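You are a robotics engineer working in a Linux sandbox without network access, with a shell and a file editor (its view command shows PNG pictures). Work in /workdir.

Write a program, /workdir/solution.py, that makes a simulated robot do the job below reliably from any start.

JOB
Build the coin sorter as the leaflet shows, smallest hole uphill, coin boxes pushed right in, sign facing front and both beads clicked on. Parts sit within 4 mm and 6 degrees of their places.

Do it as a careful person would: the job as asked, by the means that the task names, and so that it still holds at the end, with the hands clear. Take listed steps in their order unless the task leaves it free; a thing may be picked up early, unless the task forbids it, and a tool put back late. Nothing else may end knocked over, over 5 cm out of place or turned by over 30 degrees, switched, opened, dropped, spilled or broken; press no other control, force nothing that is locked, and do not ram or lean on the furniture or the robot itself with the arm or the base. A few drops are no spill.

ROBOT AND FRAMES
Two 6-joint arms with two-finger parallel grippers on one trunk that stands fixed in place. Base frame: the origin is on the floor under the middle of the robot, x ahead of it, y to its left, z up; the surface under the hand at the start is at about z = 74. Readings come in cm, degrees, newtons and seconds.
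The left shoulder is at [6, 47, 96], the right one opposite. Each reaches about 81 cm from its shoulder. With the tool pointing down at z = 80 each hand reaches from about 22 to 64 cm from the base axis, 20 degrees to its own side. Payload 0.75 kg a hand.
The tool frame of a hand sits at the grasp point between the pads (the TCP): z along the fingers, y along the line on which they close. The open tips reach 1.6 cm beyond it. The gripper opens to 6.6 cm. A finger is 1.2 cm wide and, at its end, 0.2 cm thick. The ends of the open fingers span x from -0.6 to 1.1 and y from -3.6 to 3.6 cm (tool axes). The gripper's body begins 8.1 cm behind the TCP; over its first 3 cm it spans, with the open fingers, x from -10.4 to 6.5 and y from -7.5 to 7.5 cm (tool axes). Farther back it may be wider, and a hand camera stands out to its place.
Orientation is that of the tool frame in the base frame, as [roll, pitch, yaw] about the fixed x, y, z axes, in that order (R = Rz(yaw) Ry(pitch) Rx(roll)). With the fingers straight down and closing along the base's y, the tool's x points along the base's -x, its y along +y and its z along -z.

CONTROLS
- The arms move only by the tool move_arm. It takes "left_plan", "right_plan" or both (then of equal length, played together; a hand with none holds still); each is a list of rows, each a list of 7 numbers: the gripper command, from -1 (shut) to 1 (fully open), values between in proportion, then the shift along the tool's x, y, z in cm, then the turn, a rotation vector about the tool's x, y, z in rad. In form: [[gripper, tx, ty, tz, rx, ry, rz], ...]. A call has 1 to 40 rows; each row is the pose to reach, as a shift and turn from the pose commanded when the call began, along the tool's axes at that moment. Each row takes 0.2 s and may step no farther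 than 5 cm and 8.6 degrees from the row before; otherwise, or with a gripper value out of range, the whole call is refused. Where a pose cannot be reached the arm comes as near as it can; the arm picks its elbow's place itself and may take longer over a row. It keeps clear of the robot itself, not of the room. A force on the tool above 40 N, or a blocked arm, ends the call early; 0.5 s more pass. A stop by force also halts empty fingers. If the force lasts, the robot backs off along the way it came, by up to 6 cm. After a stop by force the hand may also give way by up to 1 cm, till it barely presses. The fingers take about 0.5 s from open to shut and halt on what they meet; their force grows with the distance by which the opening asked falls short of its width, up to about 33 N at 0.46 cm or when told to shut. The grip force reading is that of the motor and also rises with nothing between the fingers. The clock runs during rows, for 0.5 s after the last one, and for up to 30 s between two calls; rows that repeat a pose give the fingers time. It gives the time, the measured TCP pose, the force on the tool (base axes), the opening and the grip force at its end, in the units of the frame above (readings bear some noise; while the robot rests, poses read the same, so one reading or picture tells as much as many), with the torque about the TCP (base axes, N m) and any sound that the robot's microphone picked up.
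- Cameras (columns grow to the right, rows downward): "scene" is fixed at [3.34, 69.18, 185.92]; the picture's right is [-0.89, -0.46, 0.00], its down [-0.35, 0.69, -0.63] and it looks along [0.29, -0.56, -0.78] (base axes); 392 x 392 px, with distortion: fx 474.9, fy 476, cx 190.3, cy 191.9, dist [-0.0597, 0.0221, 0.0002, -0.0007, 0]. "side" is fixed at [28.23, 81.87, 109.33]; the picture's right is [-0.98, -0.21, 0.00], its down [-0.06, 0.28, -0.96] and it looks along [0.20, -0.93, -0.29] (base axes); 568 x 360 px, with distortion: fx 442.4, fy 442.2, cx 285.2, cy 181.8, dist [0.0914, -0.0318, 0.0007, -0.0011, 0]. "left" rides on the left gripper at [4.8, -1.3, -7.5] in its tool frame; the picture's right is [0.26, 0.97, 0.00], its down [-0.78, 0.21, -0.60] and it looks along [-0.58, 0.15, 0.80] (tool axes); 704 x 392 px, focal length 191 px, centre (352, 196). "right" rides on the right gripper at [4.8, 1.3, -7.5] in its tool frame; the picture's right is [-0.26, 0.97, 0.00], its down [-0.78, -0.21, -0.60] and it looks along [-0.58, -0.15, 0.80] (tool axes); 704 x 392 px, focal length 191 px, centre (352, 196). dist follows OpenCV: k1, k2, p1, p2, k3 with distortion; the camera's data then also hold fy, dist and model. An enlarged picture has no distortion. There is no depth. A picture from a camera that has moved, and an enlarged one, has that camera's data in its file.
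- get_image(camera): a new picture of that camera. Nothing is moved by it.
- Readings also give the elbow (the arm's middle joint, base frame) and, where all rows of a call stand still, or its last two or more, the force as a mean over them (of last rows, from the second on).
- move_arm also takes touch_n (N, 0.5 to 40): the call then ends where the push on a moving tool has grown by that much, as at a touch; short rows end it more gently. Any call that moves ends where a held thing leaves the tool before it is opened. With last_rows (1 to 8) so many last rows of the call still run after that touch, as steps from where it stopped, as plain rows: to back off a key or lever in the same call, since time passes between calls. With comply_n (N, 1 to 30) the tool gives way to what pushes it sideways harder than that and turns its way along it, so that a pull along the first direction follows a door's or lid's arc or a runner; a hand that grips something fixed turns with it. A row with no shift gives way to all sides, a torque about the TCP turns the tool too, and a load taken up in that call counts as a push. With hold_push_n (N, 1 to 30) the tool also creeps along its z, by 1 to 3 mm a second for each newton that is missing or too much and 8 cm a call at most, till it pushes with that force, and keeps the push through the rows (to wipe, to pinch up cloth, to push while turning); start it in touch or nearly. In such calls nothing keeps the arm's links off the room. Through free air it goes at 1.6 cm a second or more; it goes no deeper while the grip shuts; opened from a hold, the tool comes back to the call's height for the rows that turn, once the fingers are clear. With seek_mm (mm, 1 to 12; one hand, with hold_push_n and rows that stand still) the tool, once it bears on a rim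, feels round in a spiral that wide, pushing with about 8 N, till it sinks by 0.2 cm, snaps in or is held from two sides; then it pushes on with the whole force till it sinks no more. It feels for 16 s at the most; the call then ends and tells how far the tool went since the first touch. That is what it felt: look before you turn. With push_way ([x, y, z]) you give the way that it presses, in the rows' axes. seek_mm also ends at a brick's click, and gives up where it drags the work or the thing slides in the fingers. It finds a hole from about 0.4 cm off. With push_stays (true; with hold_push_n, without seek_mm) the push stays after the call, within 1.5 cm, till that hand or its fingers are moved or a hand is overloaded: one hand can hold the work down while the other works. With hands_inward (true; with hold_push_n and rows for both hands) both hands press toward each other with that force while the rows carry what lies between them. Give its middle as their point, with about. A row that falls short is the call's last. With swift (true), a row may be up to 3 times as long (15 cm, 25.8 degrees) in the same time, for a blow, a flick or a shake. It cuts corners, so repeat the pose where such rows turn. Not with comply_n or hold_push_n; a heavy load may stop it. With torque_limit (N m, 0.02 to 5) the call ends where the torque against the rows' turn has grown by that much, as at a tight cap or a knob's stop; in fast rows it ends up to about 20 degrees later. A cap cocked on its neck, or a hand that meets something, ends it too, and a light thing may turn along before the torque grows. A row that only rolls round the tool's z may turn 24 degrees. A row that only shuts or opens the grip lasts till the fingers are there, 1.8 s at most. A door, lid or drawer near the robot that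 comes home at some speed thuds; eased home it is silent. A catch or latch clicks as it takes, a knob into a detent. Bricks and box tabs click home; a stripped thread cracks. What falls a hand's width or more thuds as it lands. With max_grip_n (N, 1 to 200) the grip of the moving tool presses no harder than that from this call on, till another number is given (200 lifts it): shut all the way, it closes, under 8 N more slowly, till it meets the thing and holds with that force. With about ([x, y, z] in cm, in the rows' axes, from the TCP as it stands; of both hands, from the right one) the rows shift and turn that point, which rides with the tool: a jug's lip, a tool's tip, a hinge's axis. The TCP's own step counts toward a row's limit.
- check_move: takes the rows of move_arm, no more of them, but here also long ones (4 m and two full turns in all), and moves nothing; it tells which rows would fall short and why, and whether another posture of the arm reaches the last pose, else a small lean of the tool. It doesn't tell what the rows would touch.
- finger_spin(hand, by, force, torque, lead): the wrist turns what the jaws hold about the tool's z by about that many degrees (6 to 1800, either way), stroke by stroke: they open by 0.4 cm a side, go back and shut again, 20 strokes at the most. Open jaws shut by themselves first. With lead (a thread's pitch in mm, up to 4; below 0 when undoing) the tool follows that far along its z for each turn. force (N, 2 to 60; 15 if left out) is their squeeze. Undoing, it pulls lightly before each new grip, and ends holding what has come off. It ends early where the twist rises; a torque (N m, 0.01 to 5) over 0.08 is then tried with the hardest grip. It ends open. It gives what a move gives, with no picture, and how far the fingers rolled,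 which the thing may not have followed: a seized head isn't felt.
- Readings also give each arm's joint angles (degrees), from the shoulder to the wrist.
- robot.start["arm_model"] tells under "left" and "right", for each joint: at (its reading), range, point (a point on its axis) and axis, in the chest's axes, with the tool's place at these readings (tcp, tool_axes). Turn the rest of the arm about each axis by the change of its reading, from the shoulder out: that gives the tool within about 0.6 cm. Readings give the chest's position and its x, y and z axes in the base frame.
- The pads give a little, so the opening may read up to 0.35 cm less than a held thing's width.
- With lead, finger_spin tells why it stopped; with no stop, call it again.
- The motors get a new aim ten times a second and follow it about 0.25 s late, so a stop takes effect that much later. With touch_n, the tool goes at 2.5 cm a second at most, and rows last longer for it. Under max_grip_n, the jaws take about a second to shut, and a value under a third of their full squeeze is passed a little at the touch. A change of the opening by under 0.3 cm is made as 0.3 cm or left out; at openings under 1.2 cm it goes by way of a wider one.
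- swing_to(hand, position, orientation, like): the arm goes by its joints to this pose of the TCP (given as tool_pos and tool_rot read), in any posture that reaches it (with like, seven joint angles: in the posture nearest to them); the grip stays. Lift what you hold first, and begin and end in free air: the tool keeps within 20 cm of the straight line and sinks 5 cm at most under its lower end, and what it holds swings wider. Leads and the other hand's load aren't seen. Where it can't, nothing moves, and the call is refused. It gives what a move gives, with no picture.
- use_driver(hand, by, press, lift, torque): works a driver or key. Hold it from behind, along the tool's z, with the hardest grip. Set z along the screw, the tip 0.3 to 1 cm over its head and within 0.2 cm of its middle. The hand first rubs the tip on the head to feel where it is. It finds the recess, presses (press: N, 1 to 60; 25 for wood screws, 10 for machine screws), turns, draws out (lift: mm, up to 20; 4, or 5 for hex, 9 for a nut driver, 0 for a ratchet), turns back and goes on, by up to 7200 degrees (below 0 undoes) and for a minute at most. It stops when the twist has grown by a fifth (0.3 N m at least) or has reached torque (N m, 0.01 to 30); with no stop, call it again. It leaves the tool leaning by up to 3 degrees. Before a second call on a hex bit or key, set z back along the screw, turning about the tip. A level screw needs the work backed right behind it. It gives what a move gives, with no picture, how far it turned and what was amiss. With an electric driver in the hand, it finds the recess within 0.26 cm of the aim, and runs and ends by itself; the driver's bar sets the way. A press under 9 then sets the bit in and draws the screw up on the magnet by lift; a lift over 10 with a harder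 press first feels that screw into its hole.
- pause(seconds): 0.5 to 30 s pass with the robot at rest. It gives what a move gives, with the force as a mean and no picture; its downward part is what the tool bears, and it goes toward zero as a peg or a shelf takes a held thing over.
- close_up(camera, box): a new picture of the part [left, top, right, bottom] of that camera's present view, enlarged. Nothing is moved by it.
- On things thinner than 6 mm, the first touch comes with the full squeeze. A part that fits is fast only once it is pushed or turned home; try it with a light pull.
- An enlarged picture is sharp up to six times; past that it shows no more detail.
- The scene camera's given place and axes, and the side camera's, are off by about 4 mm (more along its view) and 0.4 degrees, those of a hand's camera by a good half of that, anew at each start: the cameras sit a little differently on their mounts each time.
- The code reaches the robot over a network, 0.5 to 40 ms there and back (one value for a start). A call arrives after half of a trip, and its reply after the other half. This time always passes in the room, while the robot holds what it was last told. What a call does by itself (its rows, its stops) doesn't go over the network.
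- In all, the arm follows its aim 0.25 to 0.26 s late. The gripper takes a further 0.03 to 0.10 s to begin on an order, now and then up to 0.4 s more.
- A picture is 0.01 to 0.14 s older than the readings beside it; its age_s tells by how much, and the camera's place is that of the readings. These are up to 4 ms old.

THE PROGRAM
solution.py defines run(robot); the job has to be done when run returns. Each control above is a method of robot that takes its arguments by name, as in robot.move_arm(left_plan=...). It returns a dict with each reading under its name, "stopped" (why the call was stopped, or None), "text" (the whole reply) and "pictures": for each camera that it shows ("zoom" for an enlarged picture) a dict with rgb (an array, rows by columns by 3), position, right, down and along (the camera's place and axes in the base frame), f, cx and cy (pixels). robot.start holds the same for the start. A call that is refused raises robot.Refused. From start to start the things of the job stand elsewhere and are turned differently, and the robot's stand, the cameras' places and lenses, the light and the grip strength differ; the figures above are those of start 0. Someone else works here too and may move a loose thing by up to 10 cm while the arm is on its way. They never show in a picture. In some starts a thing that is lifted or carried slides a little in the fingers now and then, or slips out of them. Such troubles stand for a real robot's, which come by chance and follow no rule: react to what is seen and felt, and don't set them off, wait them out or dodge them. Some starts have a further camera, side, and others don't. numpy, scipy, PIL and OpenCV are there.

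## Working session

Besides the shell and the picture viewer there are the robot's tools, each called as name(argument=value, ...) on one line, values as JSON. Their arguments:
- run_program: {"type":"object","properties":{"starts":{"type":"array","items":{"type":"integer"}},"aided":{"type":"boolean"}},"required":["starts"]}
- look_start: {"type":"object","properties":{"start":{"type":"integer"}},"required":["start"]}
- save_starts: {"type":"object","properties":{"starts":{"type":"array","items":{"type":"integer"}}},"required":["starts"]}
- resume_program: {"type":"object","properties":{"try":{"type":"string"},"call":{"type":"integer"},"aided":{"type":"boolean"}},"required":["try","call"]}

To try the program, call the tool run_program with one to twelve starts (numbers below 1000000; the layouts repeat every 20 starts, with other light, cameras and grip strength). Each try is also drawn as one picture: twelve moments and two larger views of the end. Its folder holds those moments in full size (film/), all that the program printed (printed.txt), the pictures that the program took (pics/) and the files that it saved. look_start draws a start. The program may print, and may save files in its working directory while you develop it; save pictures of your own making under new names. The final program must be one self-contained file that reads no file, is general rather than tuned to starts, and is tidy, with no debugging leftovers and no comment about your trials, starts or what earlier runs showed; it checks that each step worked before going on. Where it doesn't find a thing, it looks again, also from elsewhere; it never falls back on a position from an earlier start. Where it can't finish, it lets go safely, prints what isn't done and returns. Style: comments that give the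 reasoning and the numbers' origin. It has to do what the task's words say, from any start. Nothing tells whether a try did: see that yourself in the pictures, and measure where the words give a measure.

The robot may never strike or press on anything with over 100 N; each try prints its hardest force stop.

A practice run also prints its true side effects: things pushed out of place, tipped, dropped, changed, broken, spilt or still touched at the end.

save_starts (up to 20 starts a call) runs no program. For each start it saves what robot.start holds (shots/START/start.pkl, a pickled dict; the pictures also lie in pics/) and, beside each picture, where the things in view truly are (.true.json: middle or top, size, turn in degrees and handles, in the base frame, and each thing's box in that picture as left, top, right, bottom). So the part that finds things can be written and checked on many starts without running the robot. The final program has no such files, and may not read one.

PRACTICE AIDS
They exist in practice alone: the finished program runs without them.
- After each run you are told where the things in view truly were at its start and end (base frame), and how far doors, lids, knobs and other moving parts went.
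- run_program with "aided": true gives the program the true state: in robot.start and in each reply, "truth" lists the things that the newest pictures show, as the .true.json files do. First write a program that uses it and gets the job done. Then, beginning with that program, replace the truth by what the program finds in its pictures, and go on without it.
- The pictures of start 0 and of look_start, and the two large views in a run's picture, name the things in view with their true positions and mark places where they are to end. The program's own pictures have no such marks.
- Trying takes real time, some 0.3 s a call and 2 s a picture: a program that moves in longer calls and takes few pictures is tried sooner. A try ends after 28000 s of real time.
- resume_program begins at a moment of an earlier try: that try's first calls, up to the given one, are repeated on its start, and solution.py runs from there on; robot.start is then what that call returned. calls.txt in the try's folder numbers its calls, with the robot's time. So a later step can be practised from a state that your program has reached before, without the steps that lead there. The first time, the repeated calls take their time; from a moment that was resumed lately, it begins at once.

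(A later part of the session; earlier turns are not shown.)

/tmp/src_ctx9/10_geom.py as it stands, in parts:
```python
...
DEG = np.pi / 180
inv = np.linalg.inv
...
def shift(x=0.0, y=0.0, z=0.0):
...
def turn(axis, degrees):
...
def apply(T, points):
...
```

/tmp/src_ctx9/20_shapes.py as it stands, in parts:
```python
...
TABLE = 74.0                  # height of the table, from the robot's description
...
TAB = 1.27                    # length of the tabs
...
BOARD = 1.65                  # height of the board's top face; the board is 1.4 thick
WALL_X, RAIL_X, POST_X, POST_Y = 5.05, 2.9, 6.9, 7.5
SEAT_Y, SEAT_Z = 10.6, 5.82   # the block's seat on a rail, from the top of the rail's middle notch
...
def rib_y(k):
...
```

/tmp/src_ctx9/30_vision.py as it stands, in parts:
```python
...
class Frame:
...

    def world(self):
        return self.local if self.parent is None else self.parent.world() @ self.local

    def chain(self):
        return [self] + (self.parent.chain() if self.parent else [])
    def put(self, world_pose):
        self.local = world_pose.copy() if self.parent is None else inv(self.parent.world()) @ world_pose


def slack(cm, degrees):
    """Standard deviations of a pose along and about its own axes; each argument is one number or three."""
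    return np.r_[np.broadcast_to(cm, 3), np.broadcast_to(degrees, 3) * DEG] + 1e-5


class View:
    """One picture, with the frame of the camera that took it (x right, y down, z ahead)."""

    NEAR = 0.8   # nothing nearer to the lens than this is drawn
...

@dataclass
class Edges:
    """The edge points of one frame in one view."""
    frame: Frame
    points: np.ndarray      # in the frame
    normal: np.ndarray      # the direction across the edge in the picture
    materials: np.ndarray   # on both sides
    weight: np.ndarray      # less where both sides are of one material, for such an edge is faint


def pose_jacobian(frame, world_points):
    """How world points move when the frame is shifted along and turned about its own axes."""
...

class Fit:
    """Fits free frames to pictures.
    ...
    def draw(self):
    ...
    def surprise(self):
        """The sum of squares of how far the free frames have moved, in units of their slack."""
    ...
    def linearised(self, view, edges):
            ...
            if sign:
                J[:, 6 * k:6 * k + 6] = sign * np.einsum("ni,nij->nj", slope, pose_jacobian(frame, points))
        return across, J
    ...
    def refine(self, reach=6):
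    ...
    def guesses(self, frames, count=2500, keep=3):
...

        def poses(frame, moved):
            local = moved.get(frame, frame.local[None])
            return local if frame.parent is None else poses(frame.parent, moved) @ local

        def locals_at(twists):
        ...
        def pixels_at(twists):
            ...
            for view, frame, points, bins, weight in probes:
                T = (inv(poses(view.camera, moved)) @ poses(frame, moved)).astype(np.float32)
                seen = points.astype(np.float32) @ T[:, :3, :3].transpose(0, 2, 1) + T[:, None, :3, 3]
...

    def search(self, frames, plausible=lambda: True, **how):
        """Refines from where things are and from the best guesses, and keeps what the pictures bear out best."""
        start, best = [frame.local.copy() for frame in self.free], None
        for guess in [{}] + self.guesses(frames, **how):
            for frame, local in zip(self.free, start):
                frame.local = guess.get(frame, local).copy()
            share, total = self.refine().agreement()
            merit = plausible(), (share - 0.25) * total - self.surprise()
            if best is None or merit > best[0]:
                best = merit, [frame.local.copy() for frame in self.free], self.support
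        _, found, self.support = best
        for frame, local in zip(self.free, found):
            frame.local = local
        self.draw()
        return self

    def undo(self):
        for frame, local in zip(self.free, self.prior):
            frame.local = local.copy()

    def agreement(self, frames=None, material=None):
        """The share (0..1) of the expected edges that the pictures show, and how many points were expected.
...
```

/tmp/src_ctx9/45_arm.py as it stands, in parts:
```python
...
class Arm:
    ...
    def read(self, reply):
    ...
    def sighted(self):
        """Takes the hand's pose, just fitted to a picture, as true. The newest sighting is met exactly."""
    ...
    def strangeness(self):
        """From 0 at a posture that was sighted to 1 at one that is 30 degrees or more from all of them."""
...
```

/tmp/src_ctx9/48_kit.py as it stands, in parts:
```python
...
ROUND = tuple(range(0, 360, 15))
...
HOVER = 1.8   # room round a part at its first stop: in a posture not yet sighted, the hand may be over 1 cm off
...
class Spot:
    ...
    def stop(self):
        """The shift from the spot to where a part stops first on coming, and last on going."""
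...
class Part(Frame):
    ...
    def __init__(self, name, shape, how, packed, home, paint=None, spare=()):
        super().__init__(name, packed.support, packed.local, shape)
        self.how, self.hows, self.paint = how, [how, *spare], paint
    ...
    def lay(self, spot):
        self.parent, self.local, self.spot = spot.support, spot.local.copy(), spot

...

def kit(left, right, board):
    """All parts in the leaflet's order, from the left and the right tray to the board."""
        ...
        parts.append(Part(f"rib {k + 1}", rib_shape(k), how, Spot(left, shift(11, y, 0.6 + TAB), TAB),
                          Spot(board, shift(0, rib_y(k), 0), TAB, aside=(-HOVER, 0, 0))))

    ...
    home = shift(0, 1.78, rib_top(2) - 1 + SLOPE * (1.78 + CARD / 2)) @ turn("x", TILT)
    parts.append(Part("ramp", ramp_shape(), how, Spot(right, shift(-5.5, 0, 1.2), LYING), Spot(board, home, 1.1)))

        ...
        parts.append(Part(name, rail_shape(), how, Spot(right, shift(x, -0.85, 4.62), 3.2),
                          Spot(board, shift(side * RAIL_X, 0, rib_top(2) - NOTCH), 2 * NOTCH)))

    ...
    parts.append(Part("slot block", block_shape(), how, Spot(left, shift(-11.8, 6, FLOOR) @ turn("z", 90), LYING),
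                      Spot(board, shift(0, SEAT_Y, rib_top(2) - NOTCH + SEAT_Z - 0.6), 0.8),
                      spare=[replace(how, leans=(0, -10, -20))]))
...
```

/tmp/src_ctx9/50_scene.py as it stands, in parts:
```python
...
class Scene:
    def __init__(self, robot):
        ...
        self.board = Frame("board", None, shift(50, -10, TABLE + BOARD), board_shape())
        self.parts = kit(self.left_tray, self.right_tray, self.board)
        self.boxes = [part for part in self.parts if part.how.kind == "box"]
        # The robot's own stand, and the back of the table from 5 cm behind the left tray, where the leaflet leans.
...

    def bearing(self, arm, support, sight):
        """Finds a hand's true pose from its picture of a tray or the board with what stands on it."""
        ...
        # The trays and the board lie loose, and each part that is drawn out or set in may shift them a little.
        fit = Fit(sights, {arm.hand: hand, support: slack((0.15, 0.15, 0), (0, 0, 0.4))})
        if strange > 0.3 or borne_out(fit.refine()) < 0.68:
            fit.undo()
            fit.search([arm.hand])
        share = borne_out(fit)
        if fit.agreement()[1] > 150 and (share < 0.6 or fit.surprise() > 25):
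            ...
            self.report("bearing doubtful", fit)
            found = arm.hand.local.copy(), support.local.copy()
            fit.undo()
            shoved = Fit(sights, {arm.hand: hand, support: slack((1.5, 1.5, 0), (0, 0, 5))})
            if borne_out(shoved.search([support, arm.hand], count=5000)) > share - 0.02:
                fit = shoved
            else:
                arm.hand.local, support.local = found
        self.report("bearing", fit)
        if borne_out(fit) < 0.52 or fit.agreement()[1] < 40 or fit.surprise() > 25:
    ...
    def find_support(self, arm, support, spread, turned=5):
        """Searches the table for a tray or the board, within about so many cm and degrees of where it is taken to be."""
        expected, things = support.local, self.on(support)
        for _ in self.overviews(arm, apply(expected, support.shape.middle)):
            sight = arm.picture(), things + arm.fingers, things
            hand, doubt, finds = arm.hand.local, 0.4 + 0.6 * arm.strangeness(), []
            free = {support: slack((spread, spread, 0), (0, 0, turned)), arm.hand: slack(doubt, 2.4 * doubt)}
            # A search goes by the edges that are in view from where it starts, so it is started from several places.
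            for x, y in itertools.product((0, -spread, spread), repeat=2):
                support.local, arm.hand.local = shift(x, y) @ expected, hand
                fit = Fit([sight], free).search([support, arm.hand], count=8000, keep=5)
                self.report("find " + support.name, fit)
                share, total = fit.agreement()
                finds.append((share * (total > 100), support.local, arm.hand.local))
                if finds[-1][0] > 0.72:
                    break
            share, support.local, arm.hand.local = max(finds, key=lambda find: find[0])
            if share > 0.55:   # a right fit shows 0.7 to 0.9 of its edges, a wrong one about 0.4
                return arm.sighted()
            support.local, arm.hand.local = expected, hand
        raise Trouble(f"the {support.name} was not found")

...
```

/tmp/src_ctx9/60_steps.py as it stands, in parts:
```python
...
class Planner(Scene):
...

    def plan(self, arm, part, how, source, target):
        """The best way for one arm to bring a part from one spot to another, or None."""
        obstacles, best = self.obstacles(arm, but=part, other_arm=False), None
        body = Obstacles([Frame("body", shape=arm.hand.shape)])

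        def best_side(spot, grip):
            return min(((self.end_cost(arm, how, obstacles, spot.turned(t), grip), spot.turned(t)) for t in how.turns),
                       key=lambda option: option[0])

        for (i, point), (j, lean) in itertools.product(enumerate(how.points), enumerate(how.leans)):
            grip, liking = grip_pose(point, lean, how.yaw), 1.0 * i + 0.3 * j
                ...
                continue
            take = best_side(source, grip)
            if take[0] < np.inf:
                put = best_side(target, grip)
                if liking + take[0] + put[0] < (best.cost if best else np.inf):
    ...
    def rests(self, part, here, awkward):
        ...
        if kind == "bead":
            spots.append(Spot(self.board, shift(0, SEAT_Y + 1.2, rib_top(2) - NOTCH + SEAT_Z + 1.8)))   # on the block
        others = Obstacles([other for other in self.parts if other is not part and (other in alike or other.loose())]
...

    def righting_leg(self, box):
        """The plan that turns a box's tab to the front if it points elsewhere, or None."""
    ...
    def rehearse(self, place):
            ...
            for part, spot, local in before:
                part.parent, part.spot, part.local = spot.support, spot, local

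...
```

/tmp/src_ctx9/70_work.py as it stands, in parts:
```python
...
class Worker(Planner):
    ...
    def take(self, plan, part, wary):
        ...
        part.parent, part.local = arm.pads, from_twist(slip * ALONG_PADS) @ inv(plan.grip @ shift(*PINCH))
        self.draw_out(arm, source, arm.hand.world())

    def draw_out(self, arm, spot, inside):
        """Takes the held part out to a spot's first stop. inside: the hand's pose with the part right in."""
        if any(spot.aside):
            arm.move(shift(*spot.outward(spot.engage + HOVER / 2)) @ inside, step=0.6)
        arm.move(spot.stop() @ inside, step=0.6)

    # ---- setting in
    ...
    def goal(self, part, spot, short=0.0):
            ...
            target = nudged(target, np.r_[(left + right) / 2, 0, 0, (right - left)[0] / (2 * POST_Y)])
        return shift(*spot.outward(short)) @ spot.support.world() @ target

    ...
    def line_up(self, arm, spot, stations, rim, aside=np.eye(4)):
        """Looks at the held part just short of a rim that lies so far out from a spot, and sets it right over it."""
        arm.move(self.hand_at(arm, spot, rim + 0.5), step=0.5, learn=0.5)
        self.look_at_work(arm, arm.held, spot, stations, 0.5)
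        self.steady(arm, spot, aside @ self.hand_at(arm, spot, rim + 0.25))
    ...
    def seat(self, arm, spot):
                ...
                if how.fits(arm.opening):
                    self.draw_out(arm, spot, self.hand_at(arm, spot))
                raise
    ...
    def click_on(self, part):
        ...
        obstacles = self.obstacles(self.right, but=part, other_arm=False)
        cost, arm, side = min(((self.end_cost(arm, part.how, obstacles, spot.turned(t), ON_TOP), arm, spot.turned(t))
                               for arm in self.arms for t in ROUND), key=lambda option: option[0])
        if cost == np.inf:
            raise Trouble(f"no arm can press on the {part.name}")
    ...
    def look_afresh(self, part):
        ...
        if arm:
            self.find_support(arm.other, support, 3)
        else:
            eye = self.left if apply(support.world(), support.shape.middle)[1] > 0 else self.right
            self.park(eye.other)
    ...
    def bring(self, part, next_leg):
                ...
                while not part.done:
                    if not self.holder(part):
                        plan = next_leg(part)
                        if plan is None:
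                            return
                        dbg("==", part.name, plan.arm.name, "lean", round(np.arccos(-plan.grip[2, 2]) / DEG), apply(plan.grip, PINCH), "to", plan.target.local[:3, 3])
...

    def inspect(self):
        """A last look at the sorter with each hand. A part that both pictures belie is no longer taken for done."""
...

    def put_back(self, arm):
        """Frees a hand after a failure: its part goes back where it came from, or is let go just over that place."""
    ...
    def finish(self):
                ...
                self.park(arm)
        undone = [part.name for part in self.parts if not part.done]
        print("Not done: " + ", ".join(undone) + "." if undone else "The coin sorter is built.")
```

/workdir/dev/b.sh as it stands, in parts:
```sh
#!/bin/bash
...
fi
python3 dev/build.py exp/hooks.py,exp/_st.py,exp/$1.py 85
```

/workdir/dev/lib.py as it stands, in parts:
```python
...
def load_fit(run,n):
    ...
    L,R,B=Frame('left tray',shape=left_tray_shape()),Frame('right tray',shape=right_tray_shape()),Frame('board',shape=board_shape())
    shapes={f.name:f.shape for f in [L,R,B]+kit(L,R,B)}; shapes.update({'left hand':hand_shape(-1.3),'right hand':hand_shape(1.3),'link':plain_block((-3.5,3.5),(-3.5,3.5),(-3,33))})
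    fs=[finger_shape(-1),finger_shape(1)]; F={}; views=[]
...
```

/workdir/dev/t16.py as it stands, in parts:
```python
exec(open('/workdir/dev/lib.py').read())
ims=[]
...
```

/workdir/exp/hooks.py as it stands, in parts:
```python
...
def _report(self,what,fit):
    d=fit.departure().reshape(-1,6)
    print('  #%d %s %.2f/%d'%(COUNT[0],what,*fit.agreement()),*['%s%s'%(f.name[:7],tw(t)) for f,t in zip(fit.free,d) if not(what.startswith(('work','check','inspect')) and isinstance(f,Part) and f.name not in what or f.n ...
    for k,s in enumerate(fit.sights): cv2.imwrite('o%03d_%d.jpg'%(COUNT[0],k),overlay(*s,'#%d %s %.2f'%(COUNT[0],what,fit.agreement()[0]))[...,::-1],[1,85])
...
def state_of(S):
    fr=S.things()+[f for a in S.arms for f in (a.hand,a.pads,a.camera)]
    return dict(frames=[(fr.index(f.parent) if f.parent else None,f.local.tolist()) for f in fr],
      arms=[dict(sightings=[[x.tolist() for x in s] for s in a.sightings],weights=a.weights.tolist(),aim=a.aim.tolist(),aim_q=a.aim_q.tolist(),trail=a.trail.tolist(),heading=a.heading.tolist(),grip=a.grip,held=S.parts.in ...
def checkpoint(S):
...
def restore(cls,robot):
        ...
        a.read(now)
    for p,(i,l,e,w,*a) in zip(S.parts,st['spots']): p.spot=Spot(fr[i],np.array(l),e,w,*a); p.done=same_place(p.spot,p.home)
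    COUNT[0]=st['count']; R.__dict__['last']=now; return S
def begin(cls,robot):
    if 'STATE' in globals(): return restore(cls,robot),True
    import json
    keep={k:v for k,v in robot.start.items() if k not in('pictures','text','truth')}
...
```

```bash
cd /workdir && cat > /tmp/ed1.py <<'EOF'
import sys; sys.path.insert(0,'dev')
from sub import sub
V='src/30_vision.py'
sub(V,'''        self.local = world_pose.copy() if self.parent is None else inv(self.parent.world()) @ world_pose
''','''        self.local = world_pose.copy() if self.parent is None else inv(self.parent.world()) @ world_pose

    def jacobian(self, world_points):
        """How points that the frame carries move when it is shifted along and turned about its own axes."""
        T = self.world()
        J = np.empty((len(world_points), 3, 6))
        J[:, :, :3] = T[:3, :3]
        for k in range(3):
            J[:, :, 3 + k] = np.cross(T[:3, k], world_points - T[:3, 3])
        return J
''')
s=open(V).read(); a=s.index('def pose_jacobian'); b=s.index('class Fit:'); open(V,'w').write(s[:a]+s[b:])
sub(V,'pose_jacobian(frame, points)','frame.jacobian(points)')
sub(V,'''    def search(self, frames, plausible=lambda: True, **how):
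        """Refines from where things are and from the best guesses, and keeps what the pictures bear out best."""
        start, best = [frame.local.copy() for frame in self.free], None
        for guess in [{}] + self.guesses(frames, **how):
            for frame, local in zip(self.free, start):
                frame.local = guess.get(frame, local).copy()
            share, total = self.refine().agreement()
            merit = plausible(), (share - 0.25) * total - self.surprise()
            if best is None or merit > best[0]:
                best = merit, [frame.local.copy() for frame in self.free], self.support
        _, found, self.support = best
        for frame, local in zip(self.free, found):
            frame.local = local
        self.draw()
        return self

    def undo(self):
        for frame, local in zip(self.free, self.prior):
            frame.local = local.copy()
''','''    def best_of(self, guesses, plausible=lambda: True):
        """Refines from where things are and from some guesses, and keeps what the pictures bear out best."""
        start, best = self.poses(), None
        for guess in [{}] + guesses:
            adopt({**start, **guess})
            share, total = self.refine().agreement()
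            merit = plausible(), (share - 0.25) * total - self.surprise()
            if best is None or merit > best[0]:
                best = merit, self.poses(), self.support
        _, found, self.support = best
        adopt(found)
        self.draw()
        return self

    def search(self, frames, plausible=lambda: True, **how):
        return self.best_of(self.guesses(frames, **how), plausible)

    def poses(self):
        return {frame: frame.local.copy() for frame in self.free}

    def undo(self):
        adopt(dict(zip(self.free, self.prior)))
''')
sub(V,'''def slack(cm, degrees):''','''def adopt(poses):
    for frame, local in poses.items():
        frame.local = local.copy()


def slack(cm, degrees):''')
sub(V,'''        def poses(frame, moved):
            local = moved.get(frame, frame.local[None])
            return local if frame.parent is None else poses(frame.parent, moved) @ local
''','''        def worlds(frame, moved):
            local = moved.get(frame, frame.local[None])
            return local if frame.parent is None else worlds(frame.parent, moved) @ local
''')
sub(V,'(inv(poses(view.camera, moved)) @ poses(frame, moved))','(inv(worlds(view.camera, moved)) @ worlds(frame, moved))')

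K='src/48_kit.py'
sub(K,'''

@dataclass
class Spot:
    """A place for a part on a tray or on the board."""
    support: Frame
    local: np.ndarray
''','''SWAY = 0.55   # the ribs' play in their slots, 0.8 mm on tabs of 13 mm, lets the rails go this far to either side


class Top(Frame):
    """What lies on the ribs. At a touch they may all lean over, and its weight then keeps them so."""

    HEIGHT = 8.8   # at which the rails bear on the ribs

    def sway(self):
        return self.local[1, 3]

    def jacobian(self, world_points):
        share = np.clip((world_points[:, 2] - TABLE - BOARD) / self.HEIGHT, 0, 1)
        return super().jacobian(world_points) * share[:, None, None]


class Hinge(Frame):
    """Carries a rib, which leans about its foot at y as the top sways."""

    def __init__(self, top, y):
        self.name, self.parent, self.shape, self.y = "hinge", top, None, y

    @property
    def local(self):
        sway = self.parent.sway()
        return shift(y=self.y - sway) @ turn("x", -sway / Top.HEIGHT / DEG) @ shift(y=-self.y)


@dataclass
class Spot:
    """A place for a part on a tray or on the board, or on something that the board carries."""
    base: Frame
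    local: np.ndarray
''')
sub(K,'''    def world(self):
        return self.support.world() @ self.local

    def outward''','''    @property
    def support(self):
        return self.base.chain()[-1]

    def world(self):
        return self.base.world() @ self.local

    def outward''')
sub(K,'super().__init__(name, packed.support, packed.local, shape)','super().__init__(name, packed.base, packed.local, shape)')
sub(K,'self.parent, self.local, self.spot = spot.support, spot.local.copy(), spot','self.parent, self.local, self.spot = spot.base, spot.local.copy(), spot')
sub(K,'def kit(left, right, board):','def kit(left, right, board, top):')
sub(K,'Spot(board, shift(0, rib_y(k), 0), TAB, aside','Spot(Hinge(top, rib_y(k)), shift(0, rib_y(k), 0), TAB, aside')
sub(K,'Spot(board, home, 1.1)','Spot(top, home, 1.1)')
sub(K,'Spot(board, shift(side * RAIL_X','Spot(top, shift(side * RAIL_X')
sub(K,'Spot(board, shift(0, SEAT_Y,','Spot(top, shift(0, SEAT_Y,')

S='src/50_scene.py'
sub(S,'''        self.parts = kit(self.left_tray, self.right_tray, self.board)
''','''        self.top = Top("top", self.board)
        self.parts = kit(self.left_tray, self.right_tray, self.board, self.top)
''')
sub(S,'''    def bearing(self, arm, support, sight):''','''    def sways(self, support):
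        """The slack of the top if it is on this support, and guesses at how far it has swayed.

        It fills most of a picture, so a fit may also have followed the top and taken the board along by mistake.
        """
        if not any(part.parent is self.top for part in self.on(support)):
            return {}, []
        steps = [sway - self.top.sway() for sway in (-SWAY, 0, SWAY) if abs(sway - self.top.sway()) > 0.2]
        guesses = [{self.top: self.top.local @ shift(y=step), support: support.local @ shift(y=-back)}
                   for step in steps for back in (0, step)]
        return {self.top: slack((0, SWAY / 2, 0), 0)}, guesses

    def bearing(self, arm, support, sight):''')
sub(S,'''        fit = Fit(sights, {arm.hand: hand, support: slack((0.15, 0.15, 0), (0, 0, 0.4))})
        if strange > 0.3 or borne_out(fit.refine()) < 0.68:
            fit.undo()
            fit.search([arm.hand])
''','''        top, sways = self.sways(support)
        fit = Fit(sights, {arm.hand: hand, support: slack((0.15, 0.15, 0), (0, 0, 0.4)), **top})
        if strange > 0.3 or borne_out(fit.best_of(sways)) < 0.68:
            fit.undo()
            fit.best_of(sways + fit.guesses([arm.hand, *top]))
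''')
sub(S,'''            found = arm.hand.local.copy(), support.local.copy()
            fit.undo()
            shoved = Fit(sights, {arm.hand: hand, support: slack((1.5, 1.5, 0), (0, 0, 5))})
            if borne_out(shoved.search([support, arm.hand], count=5000)) > share - 0.02:
                fit = shoved
            else:
                arm.hand.local, support.local = found
''','''            found = fit.poses()
            fit.undo()
            shoved = Fit(sights, {arm.hand: hand, support: slack((1.5, 1.5, 0), (0, 0, 5)), **top})
            if borne_out(shoved.search([support, arm.hand, *top], count=5000)) > share - 0.02:
                fit = shoved
            else:
                adopt(found)
''')
sub(S,'''            hand, doubt, finds = arm.hand.local, 0.4 + 0.6 * arm.strangeness(), []
            free = {support: slack((spread, spread, 0), (0, 0, turned)), arm.hand: slack(doubt, 2.4 * doubt)}
''','''            doubt, finds = 0.4 + 0.6 * arm.strangeness(), []
            free = {support: slack((spread, spread, 0), (0, 0, turned)), arm.hand: slack(doubt, 2.4 * doubt),
                    **self.sways(support)[0]}
            before = {frame: frame.local for frame in free}
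''')
sub(S,'''                support.local, arm.hand.local = shift(x, y) @ expected, hand
''','''                adopt({**before, support: shift(x, y) @ before[support]})
''')
sub(S,'''                finds.append((share * (total > 100), support.local, arm.hand.local))
''','''                finds.append((share * (total > 100), fit.poses()))
''')
sub(S,'''            share, support.local, arm.hand.local = max(finds, key=lambda find: find[0])
            if share > 0.55:   # a right fit shows 0.7 to 0.9 of its edges, a wrong one about 0.4
                return arm.sighted()
            support.local, arm.hand.local = expected, hand
''','''            share, found = max(finds, key=lambda find: find[0])
            if share > 0.55:   # a right fit shows 0.7 to 0.9 of its edges, a wrong one about 0.4
                adopt(found)
                return arm.sighted()
            adopt(before)
''')
sub(S,'''        expected, things = support.local, self.on(support)
        for _ in self.overviews(arm, apply(expected, support.shape.middle)):''','''        things = self.on(support)
        for _ in self.overviews(arm, apply(support.world(), support.shape.middle)):''')

P='src/60_steps.py'
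sub(P,'spots.append(Spot(self.board, shift(0, SEAT_Y + 1.2','spots.append(Spot(self.top, shift(0, SEAT_Y + 1.2')
sub(P,'part.parent, part.spot, part.local = spot.support, spot, local','part.parent, part.spot, part.local = spot.base, spot, local')
W='src/70_work.py'
sub(W,'return shift(*spot.outward(short)) @ spot.support.world() @ target','return shift(*spot.outward(short)) @ spot.base.world() @ target')

H='exp/hooks.py'
sub(H,"(fr.index(f.parent) if f.parent else None,f.local.tolist())","((fr.index(f.parent) if f.parent in fr else 2) if f.parent else None,f.local.tolist())")
sub(H,"n=S.left.robot.n,count","top=S.top.local.tolist(),n=S.left.robot.n,count")
sub(H,"p.spot=Spot(fr[i],np.array(l),e,w,*a); p.done=same_place(p.spot,p.home)","""
        p.spot=Spot(fr[i],np.array(l),e,w,*a); p.done=same_place(p.spot,p.home)
        base=next((o.home.base for o in S.parts if same_place(p.spot,o.home)),S.top if i==2 else fr[i]); p.spot.base=base
        if p.parent is S.board: p.parent=base
    S.top.local=np.array(st.get('top',np.eye(4)))""")
sub(H,"*['%s%s'%(f.name[:7],tw(t)) for f,t","*['%s%s'%(f.name[:7],tw(t)) if f.name!='top' else 'SWAY %.2f'%f.sway() for f,t")
sub('dev/lib.py',"kit(L,R,B)}","kit(L,R,B,Top('top',B))}")
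EOF
python3 /tmp/ed1.py && grep -n "\.support\b" src/*.py | cut -c1-160; grep -n "kit(" dev/*.py | cut -c1-120
```

```text
src/30_vision.py:246:        self.groups, self.support = [], []
src/30_vision.py:285:            self.support = []
src/30_vision.py:295:                self.support.append((edges, np.max(quality * np.exp(-0.5 * (gaps / 1.2) ** 2), 1)))
src/30_vision.py:388:                best = merit, self.poses(), self.support
src/30_vision.py:389:        _, found, self.support = best
src/30_vision.py:409:        for edges, hits in self.support:
src/48_kit.py:54:        return -distance * self.support.world()[:3, :3] @ self.way
src/48_kit.py:58:        return shift(*self.outward(self.engage + HOVER) + self.support.world()[:3, :3] @ self.aside)
src/48_kit.py:101:        return self.parent is not self.home.support and self.parent is self.spot.support and self.spot.engage <= LYING
src/60_steps.py:116:        plans = [plan for rest in self.rests(box, here, True) if rest.support is box.parent
src/60_steps.py:160:    return a.support is b.support and norm((a.local - b.local)[:3, 3]) < 0.1
src/70_work.py:114:            if spot.support is not self.board and spot.engage <= LYING:
src/70_work.py:132:        others = [thing for thing in self.on(spot.support) if thing is not part]
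src/70_work.py:137:            self.bearing(eye, spot.support, seen[0])
src/70_work.py:215:        arm.settle(T, points, how.within, spot.support.world()[:3, :3], tries=12)
src/70_work.py:216:        dbg("settled", *arm.miss(T, points) @ spot.support.world()[:3, :3], *(self.leans() if spot.ledge else ()))
src/70_work.py:238:            self.steady(arm, spot, shift(*push * spot.support.world()[:3, 1]) @ over)
src/70_work.py:253:            dbg(" in", round(short, 2), arm.miss(self.hand_at(arm, spot, short), apply(inv(arm.hand.world()) @ part.world(), part.how.tip)) @
src/70_work.py:281:        across = (spot.support.world()[:3, :3] * how.within)[:, crosswise]
src/70_work.py:292:            dbg("seen", tw(difference(inv(spot.support.world()) @ part.world(), spot.local)))
src/70_work.py:353:        self.bearing(arm, part.spot.support, sights[-1])
src/70_work.py:388:        support = arm.plan.target.support if arm else part.spot.support
dev/lib.py:87:    shapes={f.name:f.shape for f in [L,R,B]+kit(L,R,B,Top('top',B))}; shapes.update({'left hand':hand_shap
dev/t13.py:6:    things=[R]+[p for p in kit(L,R,B) if p.parent is R]
```

```bash
cd /workdir && grep -n "Mishap\|TROUBLE" runs/042_start19/log.txt; awk 'NR>=625' runs/042_start19/log.txt | grep -v "bearing 0\.[789]" | tail -60 | cut -c1-170
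```

```text
33:Mishap: the board did not follow the hand.
690:Mishap: the left post does not go in.
764:Mishap: the left post does not go in.
766:Mishap: the right arm cannot reach.
768:Mishap: the right arm cannot reach.
770:Mishap: the right arm cannot reach.
772:Mishap: the right arm cannot reach.
773:TROUBLE the left post could not be brought to its place
 in 2.9 [0.02 0.41 0.47]
Mishap: the left post does not go in.
  #414 find board 0.76/462 board[-0.17 0.02 0.  0.  -0.  -0.93] left ha[ 0.08 0.01 0.17 0.55 -0.2 -0.38]
stations [array([-5.17, 22.38, 19.13]), array([-31.09,   1.51,  27.61])]
  #417 search left post 0.90/427 right h[-0.  -0.08 0.08 0.76 -1.01 1.07] pads[ 0.12 0.  -0.21 0.3  0.52 -0.01] left post 0.89/399
  #418 work left post 0.83/3205 right h[-0.03 0.09 0.04 0.38 -0.23 -0.35] pads[-0.04 0.  0.01 0.2  0.51 0.02] left post 0.90/396
  #421 search left post 0.86/434 right h[-0.14 -0.27 0.03 -0.23 -0.5  0.08] pads[-0.28 0.  -0.34 0.26 -0.6  0.13] left post 0.84/348
  #422 work left post 0.82/3293 right h[ 0.01 -0.03 -0.07 0.15 0.  -0. ] pads[-0.08 -0.01 0.03 0.26 0.11 0.09] left post 0.84/348
settled [0.14 0.04 0.25]
 in 2.9 [0.37 0.35 0.99]
  #425 work left post 0.81/3262 right h[-0.01 0.08 -0.07 0.15 0.09 -0.24] pads[ 0.01 -0.01 0.03 -0.07 -0.62 -0.41] left post 0.79/342
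settled [ 0.05 -0.05  0.18]
 in 2.9 [0.27 0.29 0.92]
  #428 work left post 0.82/3271 right h[ 0.02 -0.12 0.05 -0.12 -0.07 0.28] pads[ 0.1 -0.01 0.11 -0.07 -0.31 0.11] left post 0.81/331
settled [-0.05  0.03 -0.04]
 in 2.9 [0.51 0.49 0.68]
  #431 work left post 0.84/3314 right h[ 0.02 0.16 0.11 -0.15 -0.29 -0.06] pads[ 0.1  0.  0.01 -0.21 0.63 0.12] left post 0.87/341
settled [ 0.04 -0.05 -0.19]
 in 2.9 [0.26 0.27 0.5 ]
  #434 search left post 0.87/480 right h[-0.03 -0.05 -0.05 -0.02 -0.03 -0.14] pads[ 0.03 0.  -0.01 0.17 1.53 0.21] left post 0.85/355
  #435 work left post 0.85/3289 right h[ 0.01 -0.04 -0.04 0.06 0.08 -0.03] pads[-0.02 -0.  0.06 0.18 0.09 0.25] left post 0.86/356
settled [-0.05 -0.04 -0.05]
 in 2.9 [0.39 0.5  0.53]
  #438 search left post 0.89/446 right h[-0.03 0.12 0.2 -0.38 -0.28 -0.28] pads[ 0.04 0.02 -0.12 -0.04 1.56 -0.03] left post 0.89/337
  #439 work left post 0.85/3269 right h[ 0.01 -0.01 0.06 -0.29 -0.12 0.09] pads[ 0.  0.02 -0.01 -0.06 0.06 0.01] left post 0.88/336
settled [ 0.03 -0.   -0.01]
 in 2.9 [0.32 0.31 0.44]
  #442 search left post 0.83/432 right h[ 0.02 -0.13 -0.13 0.24 0.01 0.2 ] pads[-0.02 0.01 -0.01 -0.05 2.76 -0.1 ] left post 0.81/348
  #443 work left post 0.84/3218 right h[ 0.01 -0.03 -0.06 0.17 0.13 0.05] pads[-0.05 0.  0.08 0.13 0.01 0.08] left post 0.83/351
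settled [-0.04  0.04 -0.14]
 in 2.9 [0.34 0.35 0.58]
  #446 search left post 0.90/469 right h[-0.  0.11 0.01 0.2 -0.06 -0.34] pads[-0.01 0.01 0.01 0.21 2.54 0.05] left post 0.89/356
  #447 work left post 0.85/3328 right h[-0.02 0.  -0.02 -0.08 -0.08 -0.15] pads[-0.04 -0.  0.05 0.19 0.28 0.12] left post 0.89/359
settled [0.03 0.02 0.03]
 in 2.9 [ 0.08 -0.1   0.77]
  #450 search left post 0.85/425 right h[ 0.22 -0.18 0.11 0.05 0.56 0.36] pads[ 0.28 0.05 -0.33 -0.04 1.12 0.33] left post 0.83/310
  #451 work left post 0.84/3221 right h[ 0.01 -0.07 -0.11 -0.15 0.47 -0.03] pads[-0.15 0.03 0.12 -0.21 -0.29 0.12] left post 0.85/319
settled [ 0.1  -1.51 -0.37]
 in 2.9 [ 0.26 -2.12 -0.92]
 in 1.93 [ 0.11 -1.8  -0.11]
 in 0.97 [ 0.2  -1.66  1.02]
  #454 work left post 0.84/3554 right h[ 0.1 -0.02 -0.08 1.31 0.31 0.15] pads[-0.13 -0.01 0.21 0.11 -0.02 0.04] left post 0.89/301
  #457 search left post 0.90/430 right h[ 0.83 0.32 -0.28 0.83 -0.06 -2. ] pads[-0.04 -0.01 0.05 -0.  0.64 -0.02] left post 0.90/430
  #458 work left post 0.86/3180 right h[-0.02 -0.04 0.  -0.13 -0.08 0.03] pads[-0.01 -0.02 0.01 -0.03 0.13 0.01] left post 0.91/425
settled [-0.49  1.5  -0.77]
 in 2.9 [0.06 1.16 0.07]
 in 1.93 [0.26 1.09 1.09]
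  #461 search left post 0.87/517 right h[ 0.04 0.35 -0.52 1.44 0.03 -0.87] pads[-0.14 -0.03 -0.25 -0.04 -0.39 0.06] left post 0.84/325
  #462 work left post 0.84/3192 right h[-0.03 0.01 0.14 -0.93 0.04 -0.21] pads[ 0.02 -0.01 -0.05 0.01 0.1  0.01] left post 0.85/321
Mishap: the left post does not go in.
  #463 find board 0.74/441 board[-0.04 0.09 0.  -0.  0.  -1.25] left ha[-0.01 -0.  -0.01 -0.41 0.16 0.14]
Mishap: the right arm cannot reach.
  #464 find board 0.74/449 board[-0.03 0.02 0.  -0.  -0.  -0.03] left ha[-0.  0.  -0.  0.01 0.11 -0. ]
Mishap: the right arm cannot reach.
  #465 find board 0.73/455 board[-0.02 0.01 0.  0.  0.  -0. ] left ha[ 0.01 -0.  0.02 0.02 -0.  -0.01]
Mishap: the right arm cannot reach.
  #466 find board 0.73/458 board[ 0.08 -0.01 -0.  -0.  0.  0.01] left ha[-0.01 -0.  -0.03 -0.09 -0.03 0.05]
Mishap: the right arm cannot reach.
TROUBLE the left post could not be brought to its place
Not done: left post, right post, sign, right bead, left bead.
```

```bash
cd /workdir && cat > /tmp/ed2.py <<'EOF'
import sys; sys.path.insert(0,'dev')
from sub import sub
P='src/60_steps.py'
sub(P,'''    def plan(self, arm, part, how, source, target):''','''    def best_side(self, arm, how, obstacles, spot, grip):
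        """The least cost at a spot over the turns that leave a part the same, and the spot so turned."""
        sides = [spot.turned(degrees) for degrees in how.turns]
        return min(((self.end_cost(arm, how, obstacles, side, grip), side) for side in sides), key=lambda pair: pair[0])

    def plan(self, arm, part, how, source, target):''')
sub(P,'''        body = Obstacles([Frame("body", shape=arm.hand.shape)])

        def best_side(spot, grip):
            return min(((self.end_cost(arm, how, obstacles, spot.turned(t), grip), spot.turned(t)) for t in how.turns),
                       key=lambda option: option[0])

''','''        body = Obstacles([Frame("body", shape=arm.hand.shape)])
''')
sub(P,'take = best_side(source, grip)','take = self.best_side(arm, how, obstacles, source, grip)')
sub(P,'put = best_side(target, grip)','put = self.best_side(arm, how, obstacles, target, grip)')
sub(P,'''    def righting_leg(self, box):''','''    def rethink(self, arm):
        """A held part may have swung in the fingers. It goes on if the hand can still take it there, else back."""
        part, plan = arm.held, arm.plan
        grip, obstacles = inv(part.world()) @ arm.hand.world(), self.obstacles(arm, but=part, other_arm=False)
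        for spot in (plan.target, plan.source):
            cost, side = self.best_side(arm, part.how, obstacles, spot, grip)
            dbg("rethink", cost, side.local[:3, 3])
            if cost < np.inf:
                plan.target = side
                return

    def righting_leg(self, box):''')
W='src/70_work.py'
sub(W,'''        cost, arm, side = min(((self.end_cost(arm, part.how, obstacles, spot.turned(t), ON_TOP), arm, spot.turned(t))
                               for arm in self.arms for t in ROUND), key=lambda option: option[0])
''','''        cost, side, arm = min(((*self.best_side(arm, part.how, obstacles, spot, ON_TOP), arm) for arm in self.arms),
                              key=lambda option: option[0])
''')
sub(W,'''        self.draw_out(arm, source, arm.hand.world())

    def draw_out(self, arm, spot, inside):
        """Takes the held part out to a spot's first stop. inside: the hand's pose with the part right in."""
        if any(spot.aside):
            arm.move(shift(*spot.outward(spot.engage + HOVER / 2)) @ inside, step=0.6)
        arm.move(spot.stop() @ inside, step=0.6)
''','''        self.draw_out(arm, source)

    def back_off(self, arm, spot, short):
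        """Takes the held part straight out of a spot, without turning it, till it is about so far short of it."""
        more = short - self.short_of(arm.held, spot)
        if more > 0.3:
            arm.move(shift(*spot.outward(more)) @ arm.hand.world(), step=0.6)

    def draw_out(self, arm, spot):
        """Takes the held part out to a spot's first stop."""
        inside = shift(*spot.outward(-self.short_of(arm.held, spot))) @ arm.hand.world()
        if any(spot.aside):
            self.back_off(arm, spot, spot.engage + HOVER / 2)
        arm.move(spot.stop() @ inside, step=0.6)
''')
sub(W,'self.draw_out(arm, spot, self.hand_at(arm, spot))','self.draw_out(arm, spot)')
sub(W,'''        dbg("settled", *arm.miss(T, points) @ spot.support.world()[:3, :3], *(self.leans() if spot.ledge else ()))
''','''        dbg("settled", arm.miss(T, points) @ spot.support.world()[:3, :3], *(self.leans() if spot.ledge else ()))
        if np.abs(arm.miss(T, points)).max() > 0.7:
            raise Trouble(f"the {arm.held.name} is caught on something")
''')
sub(W,'''        arm.move(self.hand_at(arm, spot, rim + 0.5), step=0.5, learn=0.5)
''','''        self.back_off(arm, spot, rim + 0.4)
        arm.move(self.hand_at(arm, spot, rim + 0.5), step=0.5, learn=0.5)
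''')
sub(W,'''            self.find_support(arm.other, support, 3)
''','''            self.find_support(arm.other, support, 3)
            self.rethink(arm)
''')
sub(W,'''                    if not self.holder(part):
                        plan = next_leg(part)
''','''                    if not self.holder(part):
                        self.square_up()
                        plan = next_leg(part)
''')
s=open(W).read(); a=s.index('    def inspect(self):'); b=s.index('    def put_back(')
s=s[:a]+'''    def look_over(self, arm):
        """Fits the whole sorter to a picture from a hand's own side."""
        self.park(arm.other)
        middle = apply(self.board.world(), (0, 0, 8))
        station = self.station(arm, middle, -arm.side * np.array([25, 40, 10]), (25, 35, 45), (36, 42, 30), 20)
        if station is None:
            raise Trouble(f"the {arm.name} hand finds no place to look from")
        self.stand_at(arm, station)
        things = self.on(self.board)
        points = np.vstack([apply(thing.world(), thing.shape.points) for thing in things])
        sight = self.sight(arm, things, points, 3 + 2 * arm.strangeness())
        self.bearing(arm, self.board, sight)
        fit = Fit([sight], {arm.hand: slack(0.2, 0.4), **{part: slack(*part.how.play) for part in things[1:]}}).refine()
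        self.report("inspect", fit)
        return fit

    def centre_rib(self):
        """Shuts the fingers on the front edge of a rib, just where it would be if it stood upright."""
        options = []
        for rib in [part for part in self.parts if part.how.kind == "rib" and part.done]:
            upright, obstacles = Spot(self.board, rib.home.local), self.obstacles(self.right, but=rib, other_arm=False)
            for arm, lean in itertools.product(self.arms, (35, 45, 55)):
                grip = grip_pose((-4.4, 0, rib.shape.points[:, 2].max() - 1.8), lean)
                options.append((self.end_cost(arm, rib.how, obstacles, upright, grip), arm, rib, upright.world() @ grip))
        cost, arm, rib, hold = min(options, key=lambda option: option[0])
        dbg("== centre", rib.name, arm.name, "lean", cost, hold[:3, 3], self.top.sway())
        if cost == np.inf:
            raise Trouble("no arm can set the ribs upright")
        self.pinch(arm, rib, inv(rib.world()) @ hold, rib.how, wary=False)
        self.top.local = np.eye(4)
        self.let_go(arm, rib.how)

    def square_up(self):
        """Sets the ribs upright if they were last seen to lean. Within 2 mm of upright they stand by themselves."""
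        for _ in range(MISHAPS):
            if self.top.upright():
                return
            try:
                self.look_over(self.right)
                if not self.top.upright():
                    self.centre_rib()
                    self.look_over(self.right)
            except Trouble as trouble:
                print(f"Mishap: {trouble}.")

    def inspect(self):
        """A last look at the sorter with each hand. A part that both pictures belie is no longer taken for done."""
        shares = {part: [] for part in self.parts}
        for arm in self.arms:
            with suppress(Trouble):
                fit = self.look_over(arm)
                for part in self.parts:
                    share, total = fit.agreement([part])
                    shares[part] += [share] * int(total > 25)
        for part in self.parts:
            part.done = max(shares[part], default=1) > 0.4

    def assemble(self):
        for part in self.parts:
            self.bring(part, self.next_leg)
        self.inspect()
        for box in self.boxes:   # of all parts, only these can still be got at once the sorter stands
            self.bring(box, self.next_leg)
        self.square_up()

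'''+s[b:]
open(W,'w').write(s)
sub(W,'''        undone = [part.name for part in self.parts if not part.done]
''','''        undone = [part.name for part in self.parts if not part.done] + ["ribs upright"] * (not self.top.upright())
''')
sub('src/48_kit.py','''    def jacobian(self, world_points):
        share''','''    def upright(self):
        """The ribs stand on a foot 6 mm wide, so they right themselves from up to 3 mm."""
        return bool(abs(self.sway()) < 0.2)

    def jacobian(self, world_points):
        share''')
sub(W,'''"""Sets the ribs upright if they were last seen to lean. Within 2 mm of upright they stand by themselves."""''','''"""Sets the ribs upright if they were last seen to lean, and looks whether they stay so."""''')
EOF
python3 /tmp/ed2.py && dev/b.sh e5 19 042_start19 846 && python3 -c "import ast;ast.parse(open('solution.py').read())" && ls runs/042_start19/state*; cat dev/build.py
```

```text
runs/042_start19/state0035.json
runs/042_start19/state0067.json
runs/042_start19/state0107.json
runs/042_start19/state0140.json
runs/042_start19/state0196.json
runs/042_start19/state0235.json
runs/042_start19/state0270.json
runs/042_start19/state0302.json
runs/042_start19/state0342.json
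runs/042_start19/state0376.json
runs/042_start19/state0407.json
runs/042_start19/state0443.json
runs/042_start19/state0474.json
runs/042_start19/state0508.json
runs/042_start19/state0543.json
runs/042_start19/state0593.json
runs/042_start19/state0644.json
runs/042_start19/state0692.json
runs/042_start19/state0746.json
runs/042_start19/state0797.json
runs/042_start19/state0846.json
import sys,glob
# build.py [exp file] [last prefix]: concatenates the sources (and an experiment's run) into solution.py
fs=sorted(glob.glob('/workdir/src/[0-9]*.py'))
if len(sys.argv)>2: fs=[f for f in fs if f.split('/')[-1][:2]<=sys.argv[2]]
parts=[open(f).read().strip('\n') for f in fs]
if len(sys.argv)>1: parts+=[open(f).read() for f in sys.argv[1].split(',')]
open('/workdir/solution.py','w').write('\n\n\n'.join(parts).rstrip('\n')+'\n')
compile(open('/workdir/solution.py').read(),'solution.py','exec')
```

```bash
cd /workdir && cat > /tmp/ed3.py <<'EOF'
import sys; sys.path.insert(0,'dev')
from sub import sub
W='src/70_work.py'
sub(W,'''        things = self.on(self.board)
        points = np.vstack([apply(thing.world(), thing.shape.points) for thing in things])
''','''        things = self.on(self.board)
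        for part in things[1:]:
            if part.how.kind in ("rib", "rail"):   # they fit closely, so all that they are off by counts as sway
                part.lay(part.spot)
        points = np.vstack([apply(thing.world(), thing.shape.points) for thing in things])
''')
EOF
python3 /tmp/ed3.py && dev/b.sh e5 19 042_start19 846
```

```text
(no output)
```

resume_program(try="042_start19", call=846)

```text
start 19: the program ran to its end; ended at 2868 s after 779 calls; force stops 0; side effects: none; picture: runs/043_start19/film.png
truly, at the start (base frame, cm): stop wall middle [48.0, -35.7, 77.7], turned -90.0 degrees; upright rib middle [66.0, 18.7, 81.0], turned -90.0 degrees; upright rib middle [66.0, 33.7, 80.5], turned -90.0 degrees; upright rib middle [66.0, 13.7, 80.1], turned -90.0 degrees; upright rib middle [66.0, 23.7, 79.6], turned -90.0 degrees; upright rib middle [66.0, 28.7, 79.6], turned -90.0 degrees; holed ramp middle [42.5, -35.7, 75.6], turned -90.0 degrees; side rail middle [63.4, -35.7, 80.0], turned -90.0 degrees; side rail middle [58.6, -35.7, 80.0], turned -90.0 degrees; coin slot block middle [43.2, 29.7, 75.6], turned 0.0 degrees; coin box middle [53.7, 20.3, 76.1], turned -90.0 degrees; coin box middle [53.7, 33.9, 76.1], turned -90.0 degrees; coin box middle [53.7, 13.5, 76.1], turned -90.0 degrees; coin box middle [53.7, 27.1, 76.1], turned -90.0 degrees; sign post middle [68.5, -30.7, 84.1], turned -90.0 degrees; sign post middle [68.5, -40.7, 84.1], turned -90.0 degrees
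truly, at the end (base frame, cm): stop wall middle [53.8, -6.6, 77.5], turned -90.0 degrees; upright rib middle [48.7, 3.7, 80.8], turned -90.0 degrees; upright rib middle [48.8, -1.4, 80.3], turned -89.0 degrees; upright rib middle [48.8, -6.6, 79.9], turned -89.0 degrees; upright rib middle [48.9, -11.8, 79.4], turned -89.0 degrees; upright rib middle [48.9, -17.1, 79.4], turned -89.0 degrees; holed ramp middle [48.8, -5.1, 85.2], turned -89.0 degrees; side rail middle [45.9, -5.8, 84.9], turned -90.0 degrees; side rail middle [51.7, -5.7, 84.9], turned -90.0 degrees; coin slot block middle [48.8, 4.0, 90.0], turned -89.0 degrees; coin box middle [48.1, 1.1, 77.4], turned -90.0 degrees; coin box middle [48.1, -4.1, 77.4], turned -89.0 degrees; coin box middle [48.1, -9.3, 77.4], turned -89.0 degrees; coin box middle [48.2, -14.6, 77.4], turned -90.0 degrees; sign post middle [55.7, -14.1, 85.4], turned -135.0 degrees; sign post middle [55.6, 0.9, 85.4], turned -74.0 degrees
The coin sorter is built.
```

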